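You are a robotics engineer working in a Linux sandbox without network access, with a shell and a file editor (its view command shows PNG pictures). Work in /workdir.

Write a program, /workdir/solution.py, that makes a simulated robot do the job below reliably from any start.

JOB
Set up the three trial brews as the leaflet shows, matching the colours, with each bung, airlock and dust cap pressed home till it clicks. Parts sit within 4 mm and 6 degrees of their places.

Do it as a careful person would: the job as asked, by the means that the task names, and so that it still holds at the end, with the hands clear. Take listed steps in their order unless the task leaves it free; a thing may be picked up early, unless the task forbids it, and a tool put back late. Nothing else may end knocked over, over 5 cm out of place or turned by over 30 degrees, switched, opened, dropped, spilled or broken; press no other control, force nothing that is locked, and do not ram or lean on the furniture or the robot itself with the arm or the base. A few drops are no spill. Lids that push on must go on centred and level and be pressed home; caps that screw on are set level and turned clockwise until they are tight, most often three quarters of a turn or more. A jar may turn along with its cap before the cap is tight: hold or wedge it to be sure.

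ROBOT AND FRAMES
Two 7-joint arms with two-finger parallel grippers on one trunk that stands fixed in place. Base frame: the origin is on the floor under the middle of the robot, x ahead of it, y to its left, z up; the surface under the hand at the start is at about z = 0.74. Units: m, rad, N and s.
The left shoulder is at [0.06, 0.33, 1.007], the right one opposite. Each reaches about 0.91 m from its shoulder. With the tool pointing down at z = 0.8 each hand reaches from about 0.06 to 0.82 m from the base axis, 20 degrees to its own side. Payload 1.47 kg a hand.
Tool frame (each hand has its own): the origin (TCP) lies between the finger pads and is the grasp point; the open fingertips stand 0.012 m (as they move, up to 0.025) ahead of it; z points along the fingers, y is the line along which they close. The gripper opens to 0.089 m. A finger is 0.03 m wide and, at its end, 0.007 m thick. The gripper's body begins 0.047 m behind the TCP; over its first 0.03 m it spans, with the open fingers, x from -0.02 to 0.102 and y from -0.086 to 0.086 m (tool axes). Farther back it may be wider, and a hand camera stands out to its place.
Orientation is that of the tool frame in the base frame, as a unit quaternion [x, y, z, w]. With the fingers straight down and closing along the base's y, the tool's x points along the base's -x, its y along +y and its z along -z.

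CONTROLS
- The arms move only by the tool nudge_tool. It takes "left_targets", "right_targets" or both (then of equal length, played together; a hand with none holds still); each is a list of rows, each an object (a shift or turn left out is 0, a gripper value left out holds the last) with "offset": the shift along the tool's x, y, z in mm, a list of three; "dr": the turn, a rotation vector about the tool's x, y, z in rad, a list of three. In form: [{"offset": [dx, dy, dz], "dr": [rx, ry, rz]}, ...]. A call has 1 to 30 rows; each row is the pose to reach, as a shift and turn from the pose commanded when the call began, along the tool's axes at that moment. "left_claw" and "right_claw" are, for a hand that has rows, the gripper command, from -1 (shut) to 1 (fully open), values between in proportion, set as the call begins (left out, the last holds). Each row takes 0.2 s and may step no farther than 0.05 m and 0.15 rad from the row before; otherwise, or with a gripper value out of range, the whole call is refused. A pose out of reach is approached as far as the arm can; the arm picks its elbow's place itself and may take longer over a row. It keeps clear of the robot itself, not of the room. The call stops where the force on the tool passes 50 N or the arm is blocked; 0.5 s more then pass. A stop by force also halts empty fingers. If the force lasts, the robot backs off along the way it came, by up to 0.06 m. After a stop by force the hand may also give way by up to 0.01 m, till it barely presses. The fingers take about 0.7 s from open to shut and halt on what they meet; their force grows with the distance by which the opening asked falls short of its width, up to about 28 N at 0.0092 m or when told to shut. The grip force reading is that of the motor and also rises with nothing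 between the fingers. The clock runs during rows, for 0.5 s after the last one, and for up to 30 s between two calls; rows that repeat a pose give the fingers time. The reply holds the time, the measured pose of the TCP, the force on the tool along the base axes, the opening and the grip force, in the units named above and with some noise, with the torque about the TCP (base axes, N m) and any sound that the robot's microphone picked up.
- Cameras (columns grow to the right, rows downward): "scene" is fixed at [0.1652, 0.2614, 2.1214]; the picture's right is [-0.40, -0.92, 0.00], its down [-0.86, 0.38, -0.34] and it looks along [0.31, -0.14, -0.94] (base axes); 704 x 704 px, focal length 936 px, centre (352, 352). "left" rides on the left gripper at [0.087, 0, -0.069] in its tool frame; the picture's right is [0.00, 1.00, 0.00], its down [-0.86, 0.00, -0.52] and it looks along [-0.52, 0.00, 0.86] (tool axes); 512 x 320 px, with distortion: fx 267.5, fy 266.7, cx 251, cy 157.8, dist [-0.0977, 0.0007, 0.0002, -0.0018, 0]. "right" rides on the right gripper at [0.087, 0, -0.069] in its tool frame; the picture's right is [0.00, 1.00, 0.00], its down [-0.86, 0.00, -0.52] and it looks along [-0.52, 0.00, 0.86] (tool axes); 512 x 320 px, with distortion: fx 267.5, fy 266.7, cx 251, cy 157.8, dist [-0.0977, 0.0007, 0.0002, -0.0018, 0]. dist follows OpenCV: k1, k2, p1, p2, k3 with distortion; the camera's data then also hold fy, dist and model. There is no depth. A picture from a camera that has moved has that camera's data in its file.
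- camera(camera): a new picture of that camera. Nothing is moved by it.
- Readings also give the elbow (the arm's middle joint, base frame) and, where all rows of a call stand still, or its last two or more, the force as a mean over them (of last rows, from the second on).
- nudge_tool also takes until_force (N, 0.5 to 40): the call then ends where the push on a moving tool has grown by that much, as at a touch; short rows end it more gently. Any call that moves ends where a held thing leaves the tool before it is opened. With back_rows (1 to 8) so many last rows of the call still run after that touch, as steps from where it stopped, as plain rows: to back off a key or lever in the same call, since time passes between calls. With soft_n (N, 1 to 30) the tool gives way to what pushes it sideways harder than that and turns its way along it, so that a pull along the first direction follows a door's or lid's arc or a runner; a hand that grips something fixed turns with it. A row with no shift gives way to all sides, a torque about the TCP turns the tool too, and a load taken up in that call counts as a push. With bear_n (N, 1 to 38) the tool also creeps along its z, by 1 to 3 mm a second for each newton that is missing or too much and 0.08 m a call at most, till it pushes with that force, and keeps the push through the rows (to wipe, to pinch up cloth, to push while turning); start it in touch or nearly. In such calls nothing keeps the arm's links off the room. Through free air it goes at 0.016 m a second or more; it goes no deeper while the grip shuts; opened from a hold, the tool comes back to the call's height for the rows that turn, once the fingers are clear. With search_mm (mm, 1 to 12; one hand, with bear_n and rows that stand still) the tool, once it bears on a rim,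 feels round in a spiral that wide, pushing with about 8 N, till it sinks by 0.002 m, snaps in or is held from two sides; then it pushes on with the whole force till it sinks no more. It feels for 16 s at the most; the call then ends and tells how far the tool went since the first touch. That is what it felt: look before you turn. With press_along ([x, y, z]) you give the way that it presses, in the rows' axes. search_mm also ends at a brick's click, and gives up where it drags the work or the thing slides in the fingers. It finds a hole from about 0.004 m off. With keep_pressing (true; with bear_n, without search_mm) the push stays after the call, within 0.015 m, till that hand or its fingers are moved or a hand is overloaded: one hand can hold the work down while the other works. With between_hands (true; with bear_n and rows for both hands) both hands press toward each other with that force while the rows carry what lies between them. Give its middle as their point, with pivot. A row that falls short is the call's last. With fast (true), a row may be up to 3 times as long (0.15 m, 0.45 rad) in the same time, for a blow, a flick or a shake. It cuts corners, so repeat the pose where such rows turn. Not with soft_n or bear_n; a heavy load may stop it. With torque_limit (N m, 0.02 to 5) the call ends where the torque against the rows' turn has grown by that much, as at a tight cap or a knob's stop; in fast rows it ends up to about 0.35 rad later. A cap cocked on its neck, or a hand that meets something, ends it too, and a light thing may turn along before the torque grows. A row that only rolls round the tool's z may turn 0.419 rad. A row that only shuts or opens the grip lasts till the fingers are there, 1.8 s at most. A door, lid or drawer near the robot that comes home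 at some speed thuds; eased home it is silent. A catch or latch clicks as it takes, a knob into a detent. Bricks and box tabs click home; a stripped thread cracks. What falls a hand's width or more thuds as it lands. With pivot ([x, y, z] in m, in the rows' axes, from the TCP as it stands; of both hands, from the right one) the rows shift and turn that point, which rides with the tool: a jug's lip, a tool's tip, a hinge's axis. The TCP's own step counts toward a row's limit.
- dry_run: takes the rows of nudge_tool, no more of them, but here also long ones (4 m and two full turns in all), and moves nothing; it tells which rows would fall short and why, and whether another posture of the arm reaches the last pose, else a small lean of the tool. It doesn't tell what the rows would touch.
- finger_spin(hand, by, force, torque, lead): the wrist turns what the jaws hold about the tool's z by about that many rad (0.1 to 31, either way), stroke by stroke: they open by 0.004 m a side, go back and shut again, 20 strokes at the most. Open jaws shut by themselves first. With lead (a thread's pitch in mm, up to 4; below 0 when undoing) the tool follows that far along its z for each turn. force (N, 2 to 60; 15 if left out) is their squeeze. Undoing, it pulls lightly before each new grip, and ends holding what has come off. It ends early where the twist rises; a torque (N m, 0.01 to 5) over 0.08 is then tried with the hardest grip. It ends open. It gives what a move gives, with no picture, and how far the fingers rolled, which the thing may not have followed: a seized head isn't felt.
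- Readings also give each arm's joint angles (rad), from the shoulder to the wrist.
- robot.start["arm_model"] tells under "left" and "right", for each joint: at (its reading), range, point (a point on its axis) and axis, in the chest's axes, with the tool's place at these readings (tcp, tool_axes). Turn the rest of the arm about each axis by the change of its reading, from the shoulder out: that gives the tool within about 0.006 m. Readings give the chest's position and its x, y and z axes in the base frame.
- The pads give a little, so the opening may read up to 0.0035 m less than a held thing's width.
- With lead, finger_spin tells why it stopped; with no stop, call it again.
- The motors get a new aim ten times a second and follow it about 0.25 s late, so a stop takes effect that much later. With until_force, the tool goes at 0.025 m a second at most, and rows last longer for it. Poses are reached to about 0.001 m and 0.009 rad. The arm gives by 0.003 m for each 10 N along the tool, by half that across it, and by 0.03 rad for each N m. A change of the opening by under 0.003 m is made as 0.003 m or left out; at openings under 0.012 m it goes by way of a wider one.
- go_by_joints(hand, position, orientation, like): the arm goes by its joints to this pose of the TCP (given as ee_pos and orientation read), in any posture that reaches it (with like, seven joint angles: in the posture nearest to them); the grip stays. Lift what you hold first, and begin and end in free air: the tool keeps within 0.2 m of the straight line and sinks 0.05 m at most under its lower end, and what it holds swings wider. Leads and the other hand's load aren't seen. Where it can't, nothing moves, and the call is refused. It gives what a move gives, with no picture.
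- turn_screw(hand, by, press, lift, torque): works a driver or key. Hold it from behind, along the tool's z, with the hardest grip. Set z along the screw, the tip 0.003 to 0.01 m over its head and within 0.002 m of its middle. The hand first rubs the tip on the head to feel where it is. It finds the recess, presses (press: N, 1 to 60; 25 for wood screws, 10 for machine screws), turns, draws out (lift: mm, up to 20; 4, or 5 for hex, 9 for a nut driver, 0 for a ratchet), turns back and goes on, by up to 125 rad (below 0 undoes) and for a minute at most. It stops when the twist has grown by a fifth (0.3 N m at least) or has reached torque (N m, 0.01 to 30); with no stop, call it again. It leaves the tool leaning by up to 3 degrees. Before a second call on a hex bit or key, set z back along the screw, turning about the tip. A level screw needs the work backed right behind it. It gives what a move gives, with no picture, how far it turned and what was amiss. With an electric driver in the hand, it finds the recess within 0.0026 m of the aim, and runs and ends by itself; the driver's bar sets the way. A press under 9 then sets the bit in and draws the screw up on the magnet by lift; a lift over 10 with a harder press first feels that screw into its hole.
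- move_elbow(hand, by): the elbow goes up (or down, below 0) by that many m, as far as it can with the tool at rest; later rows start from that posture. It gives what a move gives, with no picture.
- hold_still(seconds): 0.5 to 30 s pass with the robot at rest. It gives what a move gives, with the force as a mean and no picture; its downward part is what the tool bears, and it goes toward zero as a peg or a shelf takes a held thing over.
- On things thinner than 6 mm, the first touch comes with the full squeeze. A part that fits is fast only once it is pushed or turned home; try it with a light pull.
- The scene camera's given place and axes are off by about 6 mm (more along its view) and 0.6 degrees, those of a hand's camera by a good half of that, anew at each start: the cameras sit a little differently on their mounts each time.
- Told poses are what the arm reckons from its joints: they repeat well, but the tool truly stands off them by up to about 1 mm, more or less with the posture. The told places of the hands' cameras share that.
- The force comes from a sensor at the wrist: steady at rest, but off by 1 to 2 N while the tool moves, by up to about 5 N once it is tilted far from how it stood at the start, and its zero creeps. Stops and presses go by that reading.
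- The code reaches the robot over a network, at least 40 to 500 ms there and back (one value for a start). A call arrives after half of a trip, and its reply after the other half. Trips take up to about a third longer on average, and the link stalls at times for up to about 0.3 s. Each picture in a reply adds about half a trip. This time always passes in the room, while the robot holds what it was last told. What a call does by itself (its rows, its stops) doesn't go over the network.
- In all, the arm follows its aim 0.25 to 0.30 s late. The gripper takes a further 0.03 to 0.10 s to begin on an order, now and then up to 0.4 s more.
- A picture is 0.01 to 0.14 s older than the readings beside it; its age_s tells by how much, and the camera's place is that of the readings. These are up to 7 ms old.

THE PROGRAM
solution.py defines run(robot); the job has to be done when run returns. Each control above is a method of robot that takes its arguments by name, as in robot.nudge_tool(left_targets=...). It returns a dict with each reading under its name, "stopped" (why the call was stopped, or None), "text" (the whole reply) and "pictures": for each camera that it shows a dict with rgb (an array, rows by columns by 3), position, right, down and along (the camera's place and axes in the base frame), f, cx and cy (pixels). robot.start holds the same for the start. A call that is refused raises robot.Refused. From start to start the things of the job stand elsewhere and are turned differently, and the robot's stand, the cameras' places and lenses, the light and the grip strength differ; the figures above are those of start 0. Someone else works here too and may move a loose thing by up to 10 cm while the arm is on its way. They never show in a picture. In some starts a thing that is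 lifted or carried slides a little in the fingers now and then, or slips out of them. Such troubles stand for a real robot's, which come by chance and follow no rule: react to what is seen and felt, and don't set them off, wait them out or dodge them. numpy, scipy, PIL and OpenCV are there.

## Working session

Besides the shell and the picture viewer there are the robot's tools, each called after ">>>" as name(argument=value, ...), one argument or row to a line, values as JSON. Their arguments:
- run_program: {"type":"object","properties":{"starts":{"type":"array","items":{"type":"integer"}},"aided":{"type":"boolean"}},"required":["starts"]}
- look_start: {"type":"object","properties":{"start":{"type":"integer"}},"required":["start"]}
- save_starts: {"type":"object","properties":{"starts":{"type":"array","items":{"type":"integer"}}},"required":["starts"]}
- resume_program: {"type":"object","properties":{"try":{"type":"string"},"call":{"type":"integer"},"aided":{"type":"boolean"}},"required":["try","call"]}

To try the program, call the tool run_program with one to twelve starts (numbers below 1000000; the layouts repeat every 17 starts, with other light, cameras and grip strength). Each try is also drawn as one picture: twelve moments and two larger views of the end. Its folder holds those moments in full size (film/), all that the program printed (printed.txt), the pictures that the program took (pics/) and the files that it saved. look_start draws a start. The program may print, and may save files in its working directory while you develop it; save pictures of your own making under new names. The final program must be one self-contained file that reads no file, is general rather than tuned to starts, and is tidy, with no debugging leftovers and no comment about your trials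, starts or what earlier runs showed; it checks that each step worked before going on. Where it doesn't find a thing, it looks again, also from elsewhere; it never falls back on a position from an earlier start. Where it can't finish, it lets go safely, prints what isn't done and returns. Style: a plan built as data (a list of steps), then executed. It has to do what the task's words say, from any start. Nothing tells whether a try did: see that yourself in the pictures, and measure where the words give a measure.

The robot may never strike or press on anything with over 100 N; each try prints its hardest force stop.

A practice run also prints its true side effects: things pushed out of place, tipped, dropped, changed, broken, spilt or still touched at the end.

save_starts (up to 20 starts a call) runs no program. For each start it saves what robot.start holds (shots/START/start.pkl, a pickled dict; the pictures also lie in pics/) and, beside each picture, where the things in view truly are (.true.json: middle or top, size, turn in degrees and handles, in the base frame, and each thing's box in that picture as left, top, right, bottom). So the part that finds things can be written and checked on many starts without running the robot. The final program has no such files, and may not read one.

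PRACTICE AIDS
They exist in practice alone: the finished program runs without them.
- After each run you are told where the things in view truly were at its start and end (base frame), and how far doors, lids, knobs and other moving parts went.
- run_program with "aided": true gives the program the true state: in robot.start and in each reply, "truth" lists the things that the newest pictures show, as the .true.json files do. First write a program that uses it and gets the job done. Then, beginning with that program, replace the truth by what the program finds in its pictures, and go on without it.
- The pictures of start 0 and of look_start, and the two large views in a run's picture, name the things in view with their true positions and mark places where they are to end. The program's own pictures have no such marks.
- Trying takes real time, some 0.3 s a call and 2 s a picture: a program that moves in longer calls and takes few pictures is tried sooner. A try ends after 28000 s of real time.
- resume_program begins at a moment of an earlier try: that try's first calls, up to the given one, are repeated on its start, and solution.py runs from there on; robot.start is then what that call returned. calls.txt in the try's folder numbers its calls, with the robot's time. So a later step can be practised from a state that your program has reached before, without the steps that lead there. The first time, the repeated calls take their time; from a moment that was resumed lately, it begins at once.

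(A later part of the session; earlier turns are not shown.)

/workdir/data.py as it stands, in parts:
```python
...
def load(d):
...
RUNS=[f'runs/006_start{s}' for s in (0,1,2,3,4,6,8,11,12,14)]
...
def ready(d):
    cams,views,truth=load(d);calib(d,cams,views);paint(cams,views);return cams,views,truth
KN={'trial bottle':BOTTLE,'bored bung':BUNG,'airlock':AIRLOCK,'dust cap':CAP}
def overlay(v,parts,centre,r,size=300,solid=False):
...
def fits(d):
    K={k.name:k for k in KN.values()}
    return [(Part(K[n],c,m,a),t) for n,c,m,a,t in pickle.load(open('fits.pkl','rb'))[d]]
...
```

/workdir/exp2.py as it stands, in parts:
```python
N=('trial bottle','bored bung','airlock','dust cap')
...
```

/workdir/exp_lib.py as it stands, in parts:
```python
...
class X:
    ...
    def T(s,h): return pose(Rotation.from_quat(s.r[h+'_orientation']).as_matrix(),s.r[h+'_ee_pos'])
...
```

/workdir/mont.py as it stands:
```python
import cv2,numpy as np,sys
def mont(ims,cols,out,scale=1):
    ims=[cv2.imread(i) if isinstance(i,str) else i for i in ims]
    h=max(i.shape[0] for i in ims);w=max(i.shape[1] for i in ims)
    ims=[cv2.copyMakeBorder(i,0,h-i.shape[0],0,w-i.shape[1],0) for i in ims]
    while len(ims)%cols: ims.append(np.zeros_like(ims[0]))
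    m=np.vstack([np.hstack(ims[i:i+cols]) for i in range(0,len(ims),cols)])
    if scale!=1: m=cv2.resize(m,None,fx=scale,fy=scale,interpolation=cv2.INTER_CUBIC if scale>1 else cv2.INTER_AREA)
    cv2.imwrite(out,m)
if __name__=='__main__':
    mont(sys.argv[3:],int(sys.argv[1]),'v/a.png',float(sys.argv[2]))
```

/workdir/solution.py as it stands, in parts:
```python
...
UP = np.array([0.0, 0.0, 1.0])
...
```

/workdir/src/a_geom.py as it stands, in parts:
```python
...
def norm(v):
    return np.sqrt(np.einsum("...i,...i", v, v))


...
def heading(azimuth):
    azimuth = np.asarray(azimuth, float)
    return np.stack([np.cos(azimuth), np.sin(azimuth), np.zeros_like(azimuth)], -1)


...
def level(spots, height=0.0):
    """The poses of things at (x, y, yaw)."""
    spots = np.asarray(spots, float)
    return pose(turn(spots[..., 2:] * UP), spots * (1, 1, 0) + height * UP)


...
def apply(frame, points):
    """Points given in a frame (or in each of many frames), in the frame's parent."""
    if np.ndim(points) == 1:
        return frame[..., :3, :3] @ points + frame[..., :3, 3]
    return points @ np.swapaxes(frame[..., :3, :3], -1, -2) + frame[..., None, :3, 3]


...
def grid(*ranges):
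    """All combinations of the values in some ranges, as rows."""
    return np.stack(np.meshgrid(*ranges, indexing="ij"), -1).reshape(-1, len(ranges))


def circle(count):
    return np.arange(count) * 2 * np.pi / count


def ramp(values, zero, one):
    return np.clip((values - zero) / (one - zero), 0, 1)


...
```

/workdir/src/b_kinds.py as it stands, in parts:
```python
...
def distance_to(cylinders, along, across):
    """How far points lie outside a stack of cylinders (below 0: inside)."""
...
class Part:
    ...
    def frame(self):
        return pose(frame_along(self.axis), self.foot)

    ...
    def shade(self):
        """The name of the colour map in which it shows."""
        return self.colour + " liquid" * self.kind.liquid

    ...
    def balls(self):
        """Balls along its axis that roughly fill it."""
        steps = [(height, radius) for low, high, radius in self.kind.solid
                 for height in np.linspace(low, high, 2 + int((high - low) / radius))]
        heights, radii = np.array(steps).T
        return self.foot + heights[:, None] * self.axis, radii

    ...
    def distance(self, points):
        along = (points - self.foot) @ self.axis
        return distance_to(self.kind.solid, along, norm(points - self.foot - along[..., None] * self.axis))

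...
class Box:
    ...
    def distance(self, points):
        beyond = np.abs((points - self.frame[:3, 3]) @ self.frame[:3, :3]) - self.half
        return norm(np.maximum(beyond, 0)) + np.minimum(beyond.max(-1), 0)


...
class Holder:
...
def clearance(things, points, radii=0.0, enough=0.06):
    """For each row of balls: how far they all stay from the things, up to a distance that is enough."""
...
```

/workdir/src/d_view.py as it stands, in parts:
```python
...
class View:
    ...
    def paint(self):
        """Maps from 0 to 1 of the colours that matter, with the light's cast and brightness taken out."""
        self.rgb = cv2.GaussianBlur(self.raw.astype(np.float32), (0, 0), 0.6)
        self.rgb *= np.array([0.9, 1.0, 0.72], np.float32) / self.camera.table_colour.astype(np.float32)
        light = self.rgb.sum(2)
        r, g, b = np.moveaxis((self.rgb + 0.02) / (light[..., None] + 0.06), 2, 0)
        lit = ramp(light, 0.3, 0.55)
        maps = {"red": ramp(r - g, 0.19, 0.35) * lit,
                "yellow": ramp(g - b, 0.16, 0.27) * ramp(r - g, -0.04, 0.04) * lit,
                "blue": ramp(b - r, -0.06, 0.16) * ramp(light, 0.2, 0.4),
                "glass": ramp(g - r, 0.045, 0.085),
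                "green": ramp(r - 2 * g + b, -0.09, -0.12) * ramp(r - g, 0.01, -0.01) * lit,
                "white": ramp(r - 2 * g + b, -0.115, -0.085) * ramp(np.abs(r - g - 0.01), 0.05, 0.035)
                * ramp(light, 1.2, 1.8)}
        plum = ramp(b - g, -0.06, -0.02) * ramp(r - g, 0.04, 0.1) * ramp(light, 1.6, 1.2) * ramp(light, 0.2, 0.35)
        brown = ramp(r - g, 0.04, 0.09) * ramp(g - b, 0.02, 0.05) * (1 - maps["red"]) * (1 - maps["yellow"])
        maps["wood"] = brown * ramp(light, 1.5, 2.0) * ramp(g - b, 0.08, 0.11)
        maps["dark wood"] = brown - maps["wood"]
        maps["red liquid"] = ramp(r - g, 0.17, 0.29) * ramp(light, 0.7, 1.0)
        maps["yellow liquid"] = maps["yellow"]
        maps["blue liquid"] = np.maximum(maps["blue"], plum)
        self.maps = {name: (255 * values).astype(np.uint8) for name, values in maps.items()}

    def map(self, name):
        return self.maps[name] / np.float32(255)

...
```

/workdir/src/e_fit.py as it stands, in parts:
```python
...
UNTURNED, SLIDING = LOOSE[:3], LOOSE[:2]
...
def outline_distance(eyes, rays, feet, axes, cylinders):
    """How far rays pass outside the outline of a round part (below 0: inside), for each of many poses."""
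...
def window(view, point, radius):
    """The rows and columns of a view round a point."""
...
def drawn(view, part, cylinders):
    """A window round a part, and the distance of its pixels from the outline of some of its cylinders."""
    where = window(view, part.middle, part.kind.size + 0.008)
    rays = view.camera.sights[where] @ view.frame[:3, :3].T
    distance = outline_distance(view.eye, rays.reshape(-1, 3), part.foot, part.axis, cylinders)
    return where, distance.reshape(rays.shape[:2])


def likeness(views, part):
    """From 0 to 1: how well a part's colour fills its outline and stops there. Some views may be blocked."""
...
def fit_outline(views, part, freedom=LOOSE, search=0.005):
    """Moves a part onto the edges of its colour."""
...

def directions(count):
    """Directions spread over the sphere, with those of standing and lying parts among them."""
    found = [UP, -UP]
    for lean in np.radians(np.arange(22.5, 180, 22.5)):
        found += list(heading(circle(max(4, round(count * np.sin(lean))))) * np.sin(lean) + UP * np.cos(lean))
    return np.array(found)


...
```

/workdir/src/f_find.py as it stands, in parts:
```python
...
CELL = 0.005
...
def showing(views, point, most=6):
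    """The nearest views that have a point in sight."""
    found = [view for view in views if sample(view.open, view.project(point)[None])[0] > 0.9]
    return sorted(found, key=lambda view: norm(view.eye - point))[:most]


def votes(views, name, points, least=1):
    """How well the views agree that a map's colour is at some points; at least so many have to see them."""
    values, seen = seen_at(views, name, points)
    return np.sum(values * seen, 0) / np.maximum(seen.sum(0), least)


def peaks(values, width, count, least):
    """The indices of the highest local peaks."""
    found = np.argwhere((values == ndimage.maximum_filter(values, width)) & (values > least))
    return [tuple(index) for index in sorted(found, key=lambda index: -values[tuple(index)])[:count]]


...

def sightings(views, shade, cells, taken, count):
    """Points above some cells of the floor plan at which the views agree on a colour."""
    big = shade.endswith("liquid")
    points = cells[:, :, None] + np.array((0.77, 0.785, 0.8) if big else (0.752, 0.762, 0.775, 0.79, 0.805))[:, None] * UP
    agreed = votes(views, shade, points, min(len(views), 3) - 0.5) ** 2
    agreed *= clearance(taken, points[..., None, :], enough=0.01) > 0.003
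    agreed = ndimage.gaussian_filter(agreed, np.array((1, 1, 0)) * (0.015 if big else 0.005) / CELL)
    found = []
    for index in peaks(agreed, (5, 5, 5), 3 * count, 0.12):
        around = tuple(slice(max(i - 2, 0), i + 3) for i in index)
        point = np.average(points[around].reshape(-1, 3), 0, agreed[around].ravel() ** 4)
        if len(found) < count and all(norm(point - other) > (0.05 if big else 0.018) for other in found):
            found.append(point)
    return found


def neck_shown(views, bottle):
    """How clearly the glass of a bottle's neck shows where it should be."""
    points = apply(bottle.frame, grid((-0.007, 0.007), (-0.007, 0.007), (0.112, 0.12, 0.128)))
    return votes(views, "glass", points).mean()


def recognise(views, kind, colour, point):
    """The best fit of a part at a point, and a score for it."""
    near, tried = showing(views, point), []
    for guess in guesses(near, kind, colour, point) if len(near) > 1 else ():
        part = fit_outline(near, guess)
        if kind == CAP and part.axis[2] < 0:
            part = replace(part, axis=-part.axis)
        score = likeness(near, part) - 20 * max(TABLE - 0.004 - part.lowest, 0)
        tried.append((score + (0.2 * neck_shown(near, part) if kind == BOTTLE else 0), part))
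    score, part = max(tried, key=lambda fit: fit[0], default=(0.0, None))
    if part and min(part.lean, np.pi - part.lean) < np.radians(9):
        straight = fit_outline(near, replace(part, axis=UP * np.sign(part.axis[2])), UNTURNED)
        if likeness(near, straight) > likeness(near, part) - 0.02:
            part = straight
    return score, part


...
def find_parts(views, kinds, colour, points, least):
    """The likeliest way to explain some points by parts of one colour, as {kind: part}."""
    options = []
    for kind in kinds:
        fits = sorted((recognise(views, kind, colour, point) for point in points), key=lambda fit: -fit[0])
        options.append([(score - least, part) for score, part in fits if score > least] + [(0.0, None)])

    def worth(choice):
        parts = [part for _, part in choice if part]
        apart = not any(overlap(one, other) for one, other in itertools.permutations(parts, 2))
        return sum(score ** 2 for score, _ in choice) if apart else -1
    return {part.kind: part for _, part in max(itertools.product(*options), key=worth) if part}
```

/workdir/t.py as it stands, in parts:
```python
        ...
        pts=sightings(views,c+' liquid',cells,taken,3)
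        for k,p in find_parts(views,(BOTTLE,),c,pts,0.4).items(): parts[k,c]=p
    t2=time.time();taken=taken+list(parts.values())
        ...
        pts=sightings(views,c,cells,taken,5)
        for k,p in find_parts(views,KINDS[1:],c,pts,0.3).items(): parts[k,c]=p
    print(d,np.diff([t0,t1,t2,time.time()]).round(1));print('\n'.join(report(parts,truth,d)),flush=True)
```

```bash
cd /workdir && cat > t2.py <<'E'
exec(open('data.py').read())
ims=[]
for d,cen in ((RUNS[0],[0.463, 0.372, 0.769]),(RUNS[1],[0.598, 0.594, 0.769]),(RUNS[7],[0.5,0.201,0.817]),(RUNS[4],[0.593, 0.579, 0.769])):
    cams,views,truth=ready(d);cen=np.array(cen)
    near=showing(views,cen)
    row=[];row2=[]
    for v in (near+near)[:6]:
        row.append(overlay(v,[],cen,0.09,240))
        raw=v.raw;sh='red liquid' if d==RUNS[4] else 'blue liquid'
        v.raw=np.stack([v.maps[sh],v.maps['glass'],v.maps['green']//3],-1);row2.append(overlay(v,[],cen,0.09,240));v.raw=raw
    ims+=row+row2
mont(ims,6,'v/a.png',1)
E
python3 t2.py
```

```text
(no output)
```

View /workdir/v/a.png

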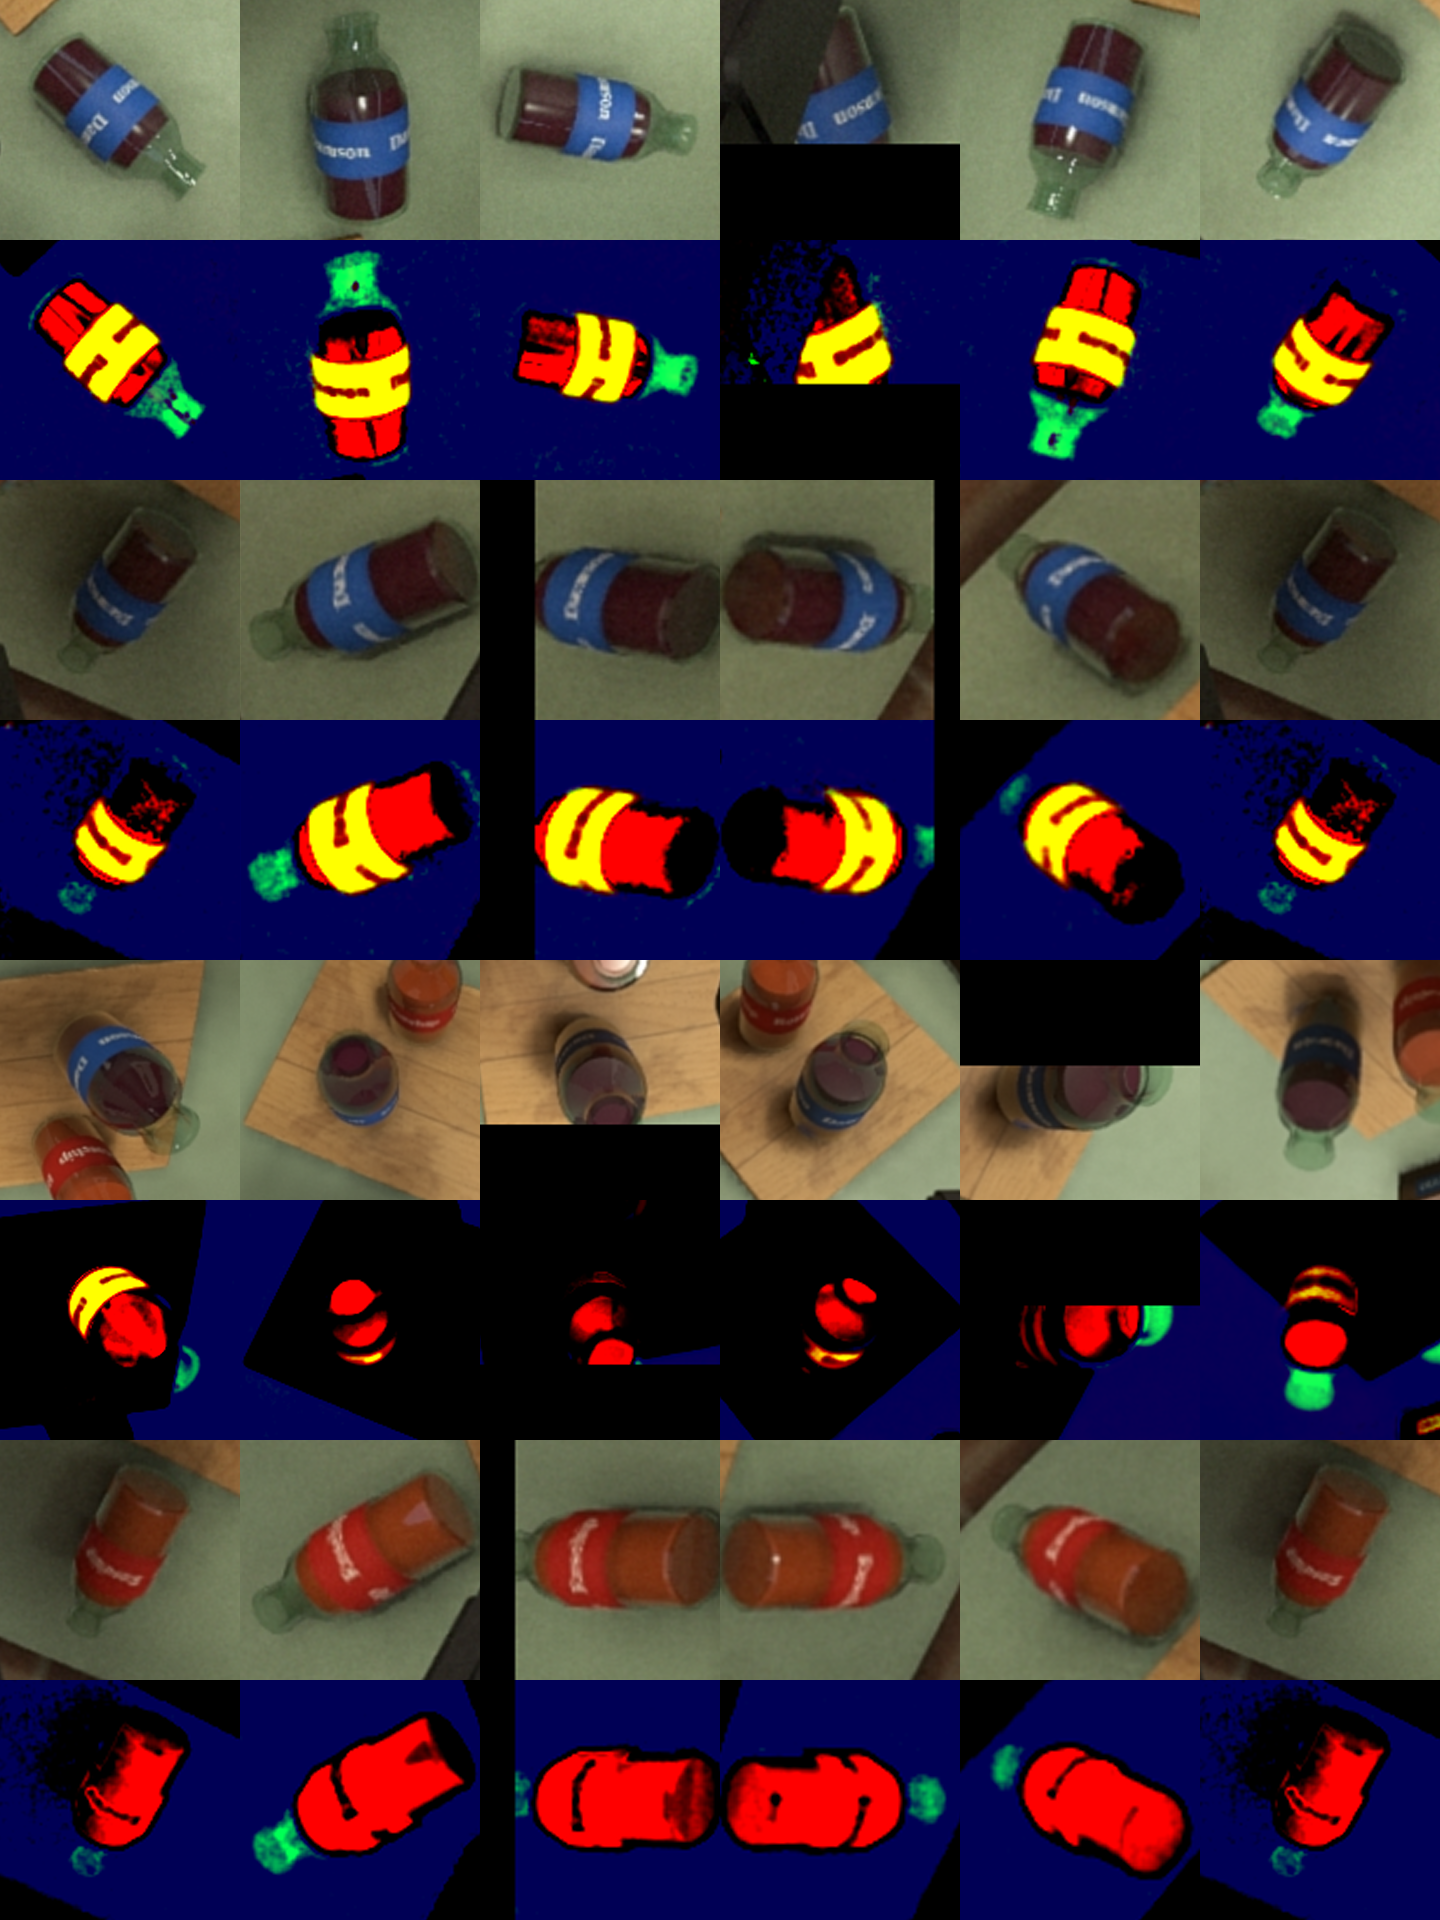

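```bash
cd /workdir && cat > t2.py <<'E'
exec(open('data.py').read())
S={}
def add(n,v,m,where=None):
    px=(v.rgb[where] if where else v.rgb)[m]
    if len(px): S.setdefault(n,[]).append(px[np.random.default_rng(0).choice(len(px),min(len(px),150))])
for d in RUNS:
    cams,views,truth=ready(d);F=fits(d);T={t['name']:t for t in truth}
    t=T['bottle holder'];H=Holder(level([*t['centre'][:2],np.radians(t['yaw'])],HOLDER_TOP),COLOURS)
    for v in views:
        rays=v.camera.sights@v.frame[:3,:3].T
        occ=np.zeros(v.camera.shape,bool)
        for p,t in F:
            w,dist=drawn(v,p,p.kind.solid);occ[w]|=dist<0.003
            if norm(p.middle-t['centre'])>0.004: continue
            w,dist=drawn(v,p,p.kind.painted);add(p.shade,v,(dist<-0.002)&(v.open[w]>0),w)
        def hit(z): return v.eye+rays*((z-v.eye[2])/np.minimum(rays[...,2],-1e-3))[...,None]
        ok=(v.open>0)&~occ
        hd=np.minimum(H.box().distance(hit(0.775)),H.box().distance(hit(0.75)));add('holder',v,ok&(hd<-0.003))
        for n,sz in (('bottle board',.095),('airlock board',.105)):
            t=T[n];b=Box(level([*t['centre'][:2],np.radians(t['yaw'])],.745),np.array([sz,sz,.01]));add('board',v,ok&(hd>0.01)&(b.distance(hit(.75))<0))
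        P=hit(.74);add('table',v,ok&(hd>0.02)&(P[...,0]>.35)&(P[...,0]<.9)&(P[...,1]>.1)&(P[...,1]<.5)&(Box(level([*T['bottle board']['centre'][:2],np.radians(T['bottle board']['yaw'])],.745),np.array([.125,.125,.01])).distance(P)>0))
S={k:np.concatenate(v) for k,v in S.items()};pickle.dump(S,open('px.pkl','wb'))
ims=[]
for n,px in S.items():
    L=px.sum(1);r,g,b=((px+.02)/(L[:,None]+.06)).T
    row=[]
    for X,Y,(x0,x1,y0,y1) in ((r-g,g-b,(-.3,.7,-.45,.55)),(r-g,np.log(L+.05),(-.3,.7,-2,2))):
        h=np.histogram2d(Y,X,200,[(y0,y1),(x0,x1)])[0][::-1];im=np.stack([(255*np.log1p(h)/np.log1p(h.max())).astype('u1')]*3,-1)
        for k in range(0,200,20): im[k,:,0]=110;im[:,k,0]=110
        im[:,60,1]=150;im[110 if y1<1 else 100,:,1]=150
        cv2.putText(im,n,(2,12),0,.45,(0,255,255));row.append(im)
    ims.append(np.vstack(row))
mont(ims,5,'v/a.png',1.5)
E
python3 t2.py
```

```text
(no output)
```

View /workdir/v/a.png

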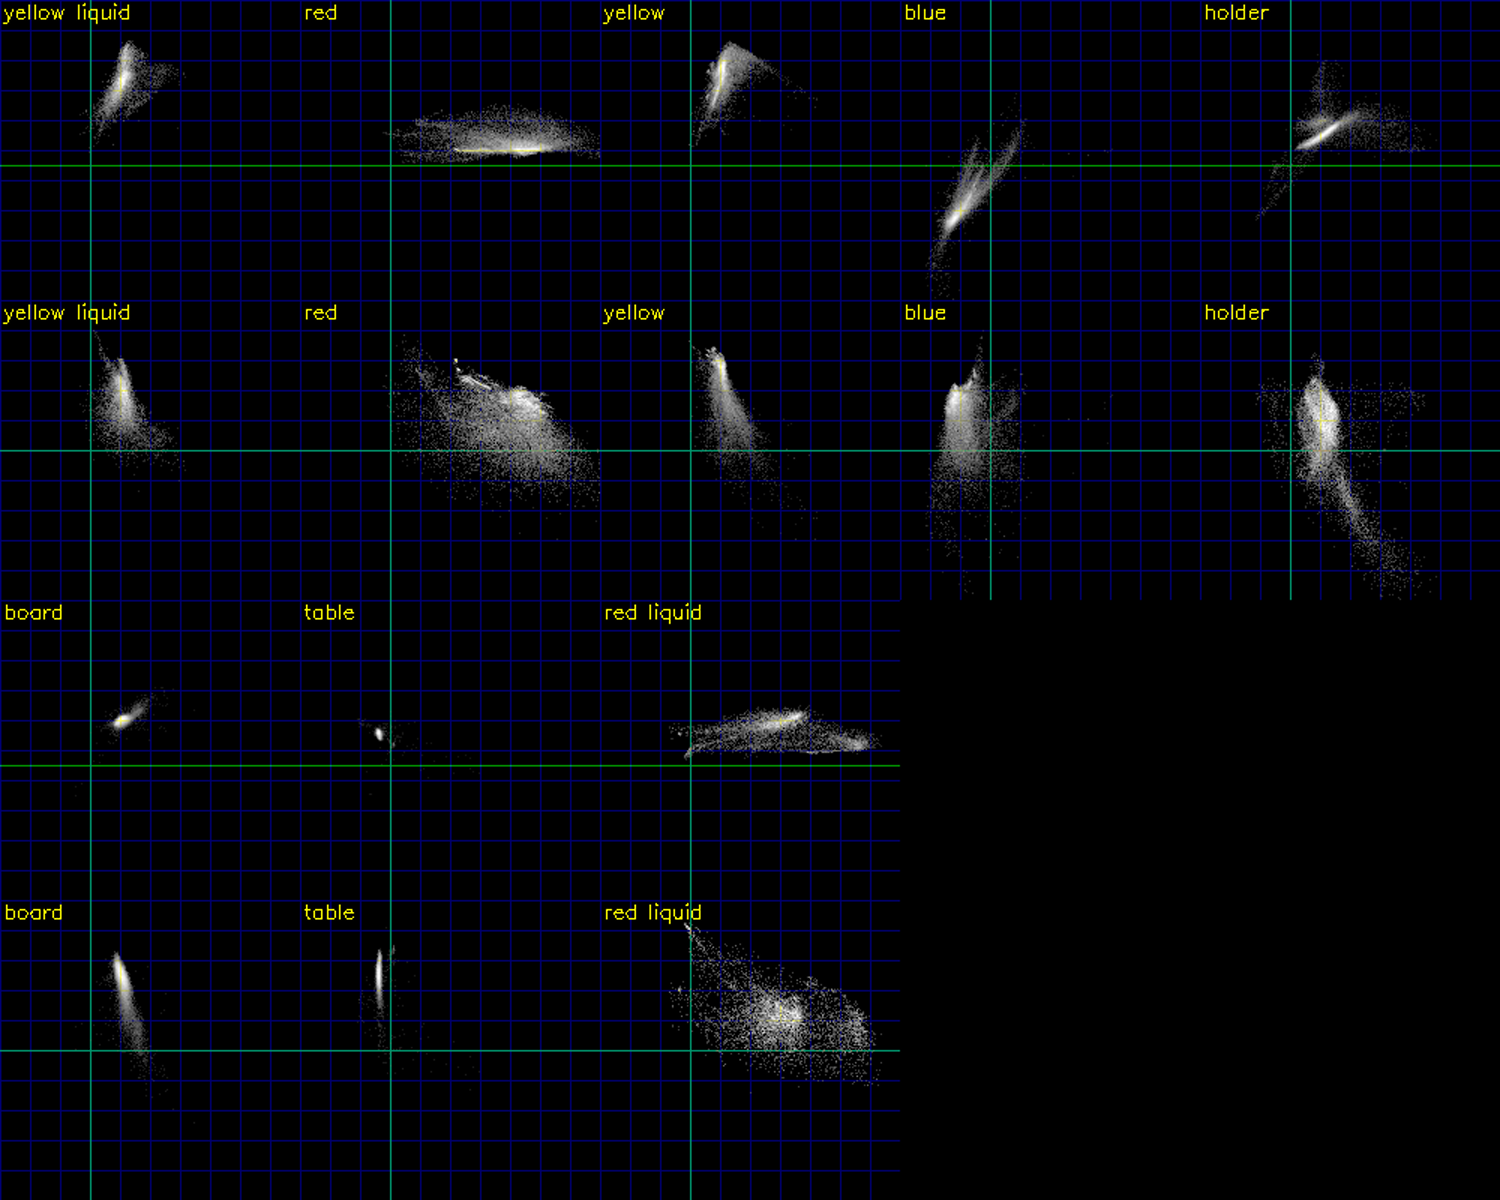

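```bash
cd /workdir && python3 - <<'E'
s=open('src/e_fit.py').read()
s=s[:s.index("def directions(count):")]
open('src/e_fit.py','w').write(s)
s=open('src/d_view.py').read()
s=s.replace('''"red": ramp(r - g, 0.19, 0.35) * lit,''','''"red": ramp(r - 2 * g + b, 0.07, 0.21) * lit,''')
open('src/d_view.py','w').write(s)
s=open('src/f_find.py').read()
s=s[:s.index("def sightings(")]
open('src/f_find.py','w').write(s)
E
cat > src/g_parts.py <<'E'
# ----------------------------------------------------------------------------------------------
# Finding the parts
# ----------------------------------------------------------------------------------------------
def sightings(views, shade, cells, taken, count):
    """Points above some cells of the floor plan at which the views agree on a colour."""
    big = shade.endswith("liquid")
    points = cells[:, :, None] + np.array((0.77, 0.785, 0.8) if big else (0.752, 0.762, 0.775, 0.79, 0.805))[:, None] * UP
    agreed = votes(views, shade, points, min(len(views), 3) - 0.5) ** 2
    agreed *= clearance(taken, points[..., None, :], enough=0.01) > 0.005
    agreed = ndimage.gaussian_filter(agreed, np.array((1, 1, 0)) * (0.015 if big else 0.005) / CELL)
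    found = []
    for index in peaks(agreed, (5, 5, 5), 3 * count, 0.08):
        around = tuple(slice(max(i - 2, 0), i + 3) for i in index)
        point = np.average(points[around].reshape(-1, 3), 0, agreed[around].ravel() ** 4)
        if len(found) < count and all(norm(point - other) > (0.05 if big else 0.018) for other in found):
            found.append(point)
    return found


@lru_cache
def resting(kind):
    """The ways a part can rest on a floor: its axes, its middles and points in its coloured bulk."""
    axes = [UP, -UP]
    for lean in np.radians((12, 25, 45, 60, 70, 80, 90, 112, 135)):
        axes += list(heading(circle(max(6, round(24 * np.sin(lean))))) * np.sin(lean) + UP * np.cos(lean))
    parts = [Part(kind, "", np.zeros(3), axis) for axis in axes if axis[2] > -0.01 or kind != CAP]
    parts = [replace(part, middle=-part.lowest * UP) for part in parts]
    cloud = np.random.default_rng(0).uniform((-1, -1, 0), 1, (2000, 3)) * (kind.radius, kind.radius, kind.height)
    cloud = cloud[distance_to(kind.painted, cloud[:, 2], norm(cloud[:, :2])) < 0][:60]
    return (np.array([part.axis for part in parts]), np.array([part.middle for part in parts]),
            np.array([apply(part.frame, cloud) for part in parts]))


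def guesses(views, kind, colour, point, floor, count=4):
    """The likeliest poses of a part that rests on a floor and whose colour shows at a point."""
    shade, (axes, middles, bulk) = Part(kind, colour, point, UP).shade, resting(kind)
    base, step = np.r_[point[:2], floor], kind.radius / 6
    reach = round(0.7 * kind.size / step)
    shifts = grid(np.arange(-reach, reach + 1), np.arange(-reach, reach + 1), [0])
    cells = np.round(bulk / step).astype(int)
    low, high = cells.min((0, 1)) - shifts[-1], cells.max((0, 1)) + shifts[-1]
    agreed = votes(views, shade, base + step * grid(*map(np.arange, low, high + 1)), 2) ** 2
    size = high - low + 1
    strides = np.array([size[1] * size[2], size[2], 1])
    filled = np.array([agreed[(shifts @ strides)[:, None] + own].mean(1) for own in (cells - low) @ strides])
    weights = np.exp(40 * (filled - filled.max(1, keepdims=True)))
    middles = base + middles + step * weights @ shifts / weights.sum(1, keepdims=True)
    scores = np.zeros(len(axes))
    for view in views:
        where = window(view, point, 1.5 * kind.size)
        stride = max(1, round((where[1].stop - where[1].start) / 36))
        where = tuple(slice(span.start, span.stop, stride) for span in where)
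        seen = view.open[where] > 0
        rays = view.camera.sights[where][seen] @ view.frame[:3, :3].T
        inside = ramp(outline_distance(view.eye, rays, middles - axes * kind.height / 2, axes, kind.painted), 0.002, -0.002)
        scores += inside @ (view.maps[shade][where][seen] / 255 - 0.4) * (stride * norm(point - view.eye)) ** 2
    chosen = []
    for index in np.argsort(-scores):
        if len(chosen) < count and all(axes[index] @ axes[other] < 0.8 for other in chosen):
            chosen.append(index)
    return [Part(kind, colour, middles[i], axes[i]) for i in chosen]


def neck_shown(views, bottle):
    """How clearly the glass of a bottle's neck shows where it should be."""
    points = apply(bottle.frame, grid((-0.007, 0.007), (-0.007, 0.007), (0.112, 0.12, 0.128)))
    return votes(views, "glass", points).mean()


def recognise(views, kind, colour, point, fixtures):
    """The best fit of a part at a point, and a score for it."""
    near, tried = showing(views, point), []
    for guess in guesses(near, kind, colour, point, 0.745) if len(near) > 1 else ():
        part = fit_outline(near, guess)
        if kind == CAP and part.axis[2] < 0:
            part = replace(part, axis=-part.axis)
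        score = likeness(near, part) - 20 * max(abs(part.lowest - 0.745) - 0.008, 0)
        tried.append((score + (0.2 * neck_shown(near, part) if kind == BOTTLE else 0), part))
    score, part = max(tried, key=lambda fit: fit[0], default=(0.0, None))
    if part and min(part.lean, np.pi - part.lean) < np.radians(9):
        straight = fit_outline(near, replace(part, axis=UP * np.sign(part.axis[2])), UNTURNED)
        if likeness(near, straight) > likeness(near, part) - 0.02:
            part = straight
    return score, part


def overlap(one, other):
    middles, _ = one.balls()
    return other.distance(middles).min() < 0


def find_parts(views, kinds, colour, points, least, fixtures):
    """The likeliest way to explain some points by parts of one colour, as {kind: part}."""
    options = []
    for kind in kinds:
        fits = sorted((recognise(views, kind, colour, point, fixtures) for point in points), key=lambda fit: -fit[0])
        options.append([(score - least, part) for score, part in fits if score > least] + [(0.0, None)])

    def worth(choice):
        parts = [part for _, part in choice if part]
        apart = not any(overlap(one, other) for one, other in itertools.permutations(parts, 2))
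        return sum(score ** 2 for score, _ in choice) if apart else -1
    return {part.kind: part for _, part in max(itertools.product(*options), key=worth) if part}


E
sed -i 's/pts,0.4)/pts,0.4,taken)/;s/pts,0.3)/pts,0.3,taken)/' t.py; python3 t.py
```

```text
runs/006_start0 [ 1.2  6.5 13.1]
  red bottle: err [ 2.   0.5 -2.9] tilt 0 true 0 at [0.757, 0.4, 0.817]
  red airlock: err [ 59.2 -70.2  31.4] tilt 140 true 90 at [0.844, -0.195, 0.754]
  yellow airlock: err [  60.2 -113.1   34.1] tilt 128 true 90 at [0.844, -0.195, 0.754]
  blue dust cap: err [0.4 0.4 0.6] tilt 20 true 0 at [0.673, -0.188, 0.756]
runs/006_start1 [ 1.3  6.1 13.1]
  red bottle: err [ 1.7  2.  -2.5] tilt 0 true 0 at [0.698, 0.479, 0.817]
  blue bottle: err [-10.8 -29.8  25. ] tilt 56 true 90 at [0.598, 0.594, 0.769]
  red dust cap: err [-0.4  0.   2.9] tilt 39 true 23 at [0.794, -0.224, 0.753]
  blue dust cap: err [-0.4  1.3 -0.2] tilt 13 true 0 at [0.65, -0.106, 0.756]
runs/006_start2 [ 1.3  6.3 13.7]
  red bottle: err [ 2.2  2.8 -4.7] tilt 0 true 0 at [0.682, 0.326, 0.817]
  blue bottle: err [-2.1 14.5 -1. ] tilt 88 true 90 at [0.569, 0.485, 0.769]
  blue dust cap: err [2.  0.6 2.4] tilt 25 true 0 at [0.714, -0.258, 0.756]
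runs/006_start3 [ 1.2  5.9 14.1]
  blue bottle: MISSING
  blue dust cap: err [ 0.2 -0.1  0.8] tilt 24 true 0 at [0.733, -0.267, 0.756]
runs/006_start4 [ 1.3  6.5 14.3]
  red bottle: err [ 0.8 14.5 -1.2] tilt 86 true 90 at [0.593, 0.579, 0.769]
  blue bottle: err [ 3.5  2.  -4.9] tilt 0 true 0 at [0.616, 0.404, 0.817]
  red airlock: err [110.   76.5  28.6] tilt 138 true 90 at [0.707, -0.335, 0.755]
runs/006_start6 [ 1.3  7.6 19.1]
  red bottle: err [ 1.5  0.9 -2.6] tilt 0 true 0 at [0.697, 0.32, 0.817]
  blue bottle: err [-13.2   2.4  -0.4] tilt 89 true 90 at [0.436, 0.383, 0.769]
  blue airlock: err [-261.9  571.8   -7.6] tilt 27 true 0 at [0.695, -0.198, 0.788]
  blue dust cap: err [-0.1  1.9  0.5] tilt 18 true 0 at [0.596, -0.169, 0.756]
runs/006_start8 [ 1.5  7.4 14.2]
  red bottle: err [-3.9 -1.9  5.6] tilt 81 true 90 at [0.459, 0.327, 0.769]
  blue bottle: err [-0.9 16.7 -2.9] tilt 94 true 90 at [0.64, 0.544, 0.769]
  red bung: err [ 4.4  0.6 -2.3] tilt 72 true 70 at [0.549, -0.313, 0.755]
  yellow bung: err [ 3.   0.5 -1.5] tilt 180 true 180 at [0.517, -0.18, 0.754]
  blue bung: err [139.1  58.9   3.5] tilt 66 true 90 at [0.542, -0.244, 0.755]
  red airlock: err [73.8 -8.  31.5] tilt 137 true 90 at [0.835, -0.308, 0.754]
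  yellow airlock: err [-65.6 413.1  -0.5] tilt 180 true 1 at [0.775, -0.161, 0.788]
  blue airlock: err [3.  0.7 2.2] tilt 91 true 90 at [0.835, -0.308, 0.754]
  red dust cap: err [ 3.8  0.2 -1.2] tilt 16 true 0 at [0.617, -0.275, 0.756]
  yellow dust cap: err [ 5.1 -0.2 -2. ] tilt 13 true 0 at [0.656, -0.358, 0.756]
  blue dust cap: err [-73.5  31.4   0.3] tilt 48 true 0 at [0.617, -0.275, 0.756]
runs/006_start11 [ 1.2  7.7 16.3]
  blue bottle: MISSING
  red dust cap: err [ 0.3 -0.7  0.7] tilt 16 true 0 at [0.484, -0.349, 0.756]
  blue dust cap: err [-0.8 -0.9  1.6] tilt 30 true 0 at [0.535, -0.422, 0.756]
runs/006_start12 [ 1.4  6.8 15. ]
  blue bottle: err [33.9 -5.4 31. ] tilt 55 true 90 at [0.353, 0.414, 0.769]
  red bung: err [2.7 0.4 1.3] tilt 88 true 90 at [0.476, -0.395, 0.755]
  blue bung: err [0.4 0.4 2.1] tilt 9 true 0 at [0.477, -0.261, 0.764]
  yellow airlock: err [2.5 0.1 2. ] tilt 87 true 90 at [0.495, -0.315, 0.765]
  blue airlock: err [117.7 110.7  -9.6] tilt 153 true 7 at [0.651, -0.368, 0.787]
  red dust cap: err [1.8 0.3 2.8] tilt 35 true 0 at [0.597, -0.265, 0.756]
  yellow dust cap: err [2.4 0.3 2.1] tilt 9 true 0 at [0.573, -0.332, 0.756]
  blue dust cap: err [ 0.8 -0.2  4.5] tilt 25 true 0 at [0.573, -0.188, 0.756]
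runs/006_start14 [ 1.2  6.3 15.2]
  red bottle: err [ 1.5  2.8 -5.9] tilt 0 true 0 at [0.749, 0.447, 0.817]
  yellow bottle: err [-1.  -6.5 -2.3] tilt 93 true 90 at [0.746, 0.19, 0.769]
  blue bottle: err [-5.5 -3.9  6.5] tilt 18 true 0 at [0.666, 0.476, 0.817]
  red airlock: err [ 59.7 -67.1  34.6] tilt 132 true 90 at [0.851, -0.217, 0.755]
  yellow airlock: err [-33.9 209.4  30.1] tilt 170 true 90 at [0.761, -0.006, 0.755]
```

```bash
cd /workdir && cat > t2.py <<'E'
exec(open('data.py').read())
ims=[]
for d,K,c,cen in ((RUNS[0],AIRLOCK,'yellow',[0.844, -0.195, 0.754]),(RUNS[0],AIRLOCK,'red',[0.729,-0.202,0.788]),(RUNS[0],CAP,'blue',[0.673, -0.188, 0.756]),(RUNS[5],AIRLOCK,'blue',[0.695, -0.198, 0.788]),(RUNS[6],CAP,'blue',None)):
    cams,views,truth=ready(d)
    if cen is None: cen=[t for t in truth if t['name']=='dust cap'][2]['centre']
    cen=np.array(cen)
    near=showing(views,cen);sc,p=recognise(views,K,c,cen,[]);print(sc,(p.middle-cen)*1000,np.degrees(p.lean),[round(likeness([v],p),2) for v in near])
    row=[];row2=[]
    for v in (near+near)[:6]:
        row.append(overlay(v,[p],cen,0.05,200))
        raw=v.raw
        v.raw=np.stack([v.maps[c]]*3,-1);row2.append(overlay(v,[],cen,0.05,200));v.raw=raw
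    ims+=row+row2
mont(ims,6,'v/a.png',1)
E
python3 t2.py
```

```text
0.6331338183134024 [-0.6354  0.5594  0.783 ] 87.1041476552387 [np.float64(0.46), np.float64(0.81), np.float64(0.63), np.float64(0.58), np.float64(0.6), np.float64(0.54)]
0.8286451306765015 [-1.5525  0.4752 -0.0987] 0.0 [np.float64(0.44), np.float64(0.83), np.float64(0.86), np.float64(0.86), np.float64(0.81), np.float64(0.78)]
0.8425867739946193 [0.3356 0.4745 0.6724] 20.033285687803424 [np.float64(0.82), np.float64(0.86), np.float64(0.83), np.float64(0.88), np.float64(0.82), np.float64(0.81)]
0.0 [ -0.1065   0.1413 -21.5359] 59.999999999999986 [np.float64(0.0), np.float64(0.0), np.float64(0.0), np.float64(0.0), np.float64(0.0), np.float64(0.0)]
0.8073240693727122 [2.4072 1.8126 1.1549] 9.944419649479824 [np.float64(0.82), np.float64(0.82), np.float64(0.79), np.float64(0.61), np.float64(0.75), np.float64(0.85)]
```

View /workdir/v/a.png

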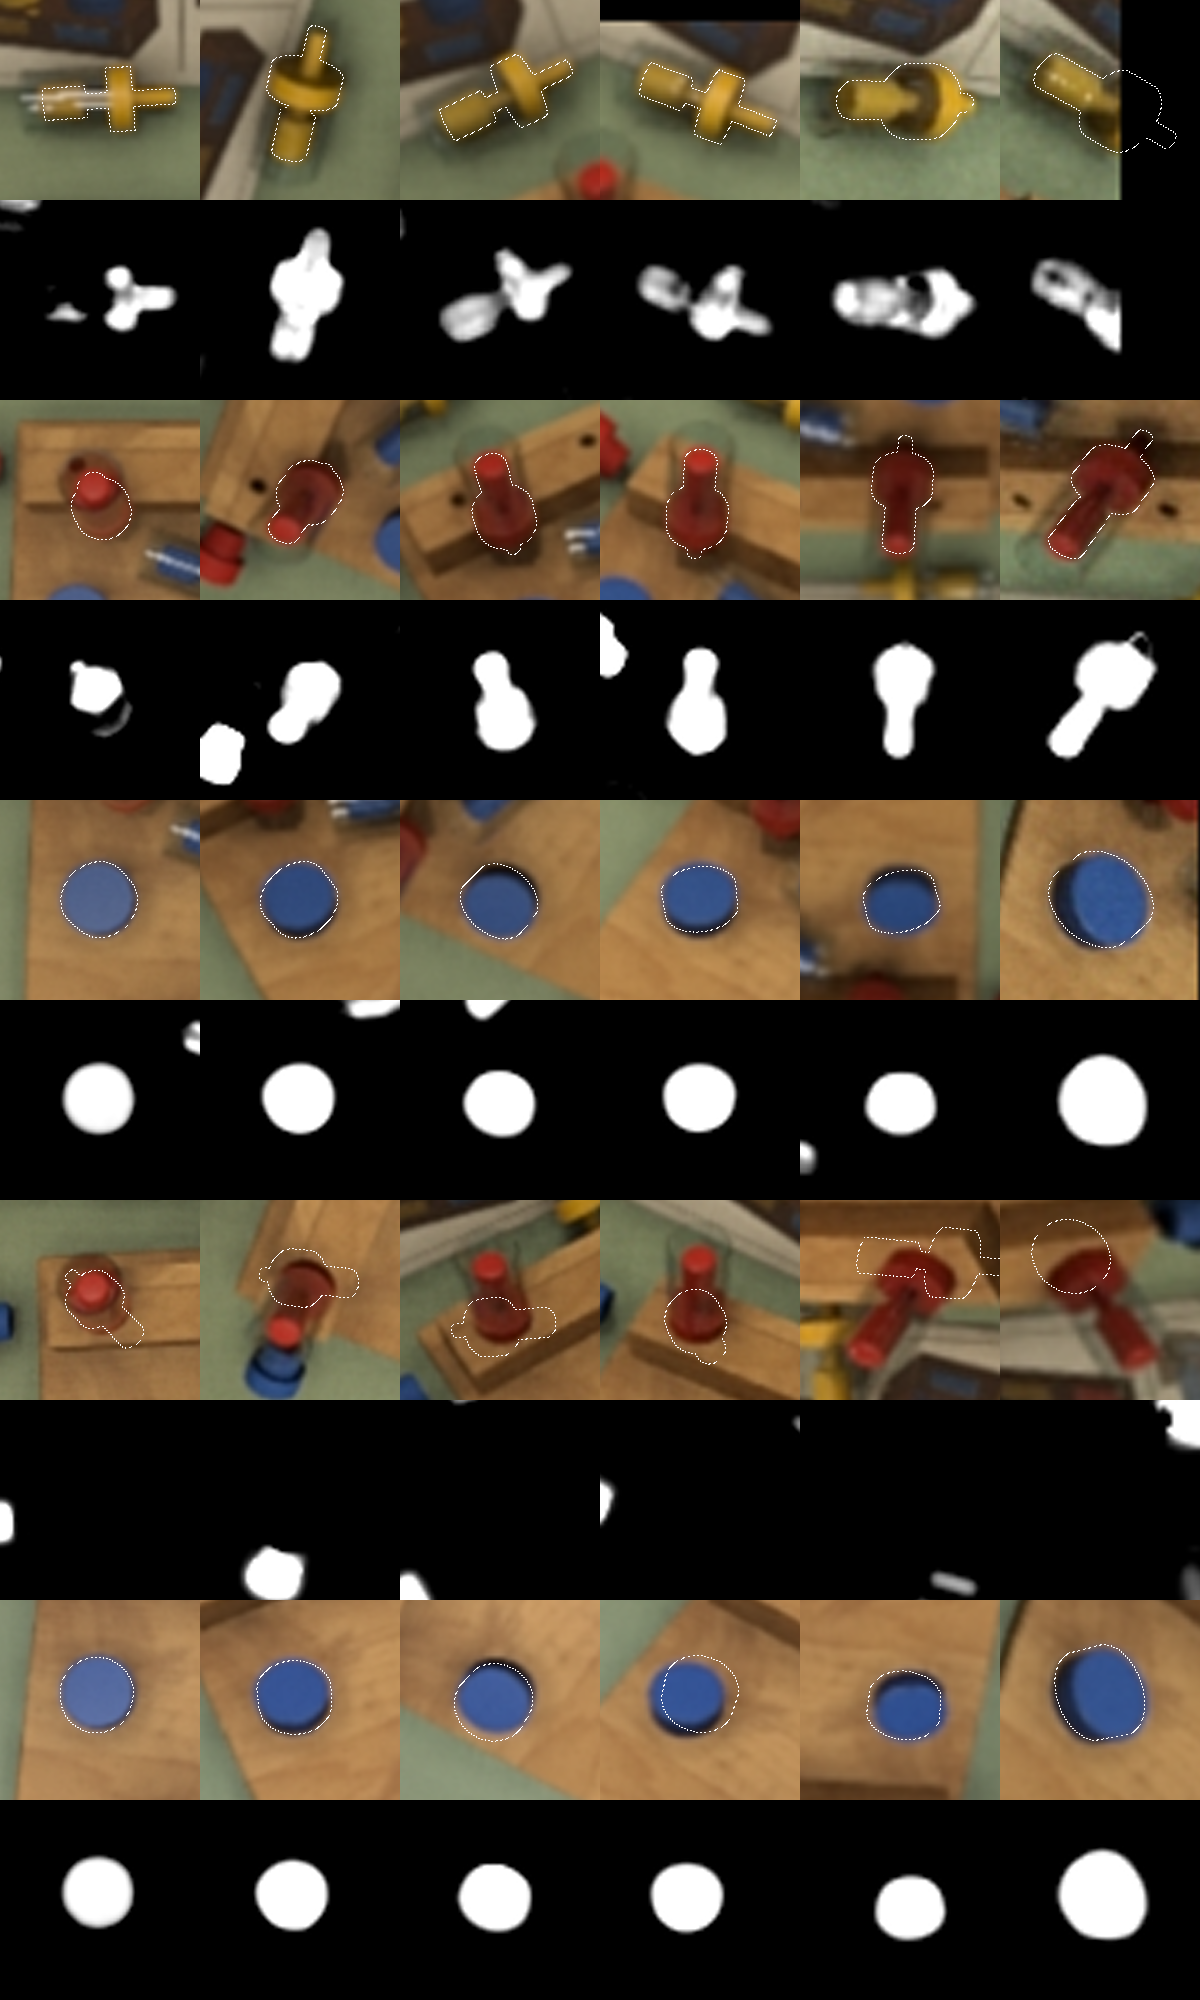

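```bash
cd /workdir && cat > t2.py <<'E'
exec(open('data.py').read())
S=pickle.load(open('px.pkl','rb'));S.pop('blue liquid',0);N={}
def add(n,v,m,where=None):
    px=(v.rgb[where] if where else v.rgb)[m]
    if len(px): N.setdefault(n,[]).append(px[np.random.default_rng(0).choice(len(px),min(len(px),300))])
G={}
for d in RUNS:
    cams,views,truth=ready(d);G[d]=[]
    for t in truth:
        if t['name']!='trial bottle': continue
        cen=np.array(t['centre']);near=showing(views,cen)
        ax=heading(circle(72))*np.sin(np.radians(t['tilt']))+UP*np.cos(np.radians(t['tilt']))
        best=max(((likeness(near,Part(BOTTLE,c,cen,a)),c,tuple(a)) for c in COLOURS for a in (ax[::2] if t['tilt'] else ax[:1])))
        p=Part(BOTTLE,best[1],cen,np.array(best[2]));G[d].append((p.colour,cen,p.axis))
        if p.colour=='blue':
            for v in near:
                w,dist=drawn(v,p,p.kind.painted);add('blue liquid',v,(dist<-0.002)&(v.open[w]>0),w)
pickle.dump(G,open('gtb.pkl','wb'))
S.update({k:np.concatenate(v) for k,v in N.items()});pickle.dump(S,open('px.pkl','wb'))
ims=[]
for n in ('blue liquid','holder','board','red liquid'):
    px=S[n];L=px.sum(1);r,g,b=((px+.02)/(L[:,None]+.06)).T
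    row=[]
    for X,Y,(x0,x1,y0,y1) in ((r-g,g-b,(-.3,.7,-.45,.55)),((g-b)-.55*(r-g),np.log(L+.05),(-.3,.7,-2,2))):
        h=np.histogram2d(Y,X,200,[(y0,y1),(x0,x1)])[0][::-1];im=np.stack([(255*np.log1p(h)/np.log1p(h.max())).astype('u1')]*3,-1)
        for k in range(0,200,20): im[k,:,0]=110;im[:,k,0]=110
        im[:,60,1]=150;im[110 if y1<1 else 100,:,1]=150
        cv2.putText(im,n,(2,12),0,.45,(0,255,255));row.append(im)
    ims.append(np.vstack(row))
mont(ims,4,'v/a.png',1.8)
E
python3 t2.py
```

```text
(no output)
```

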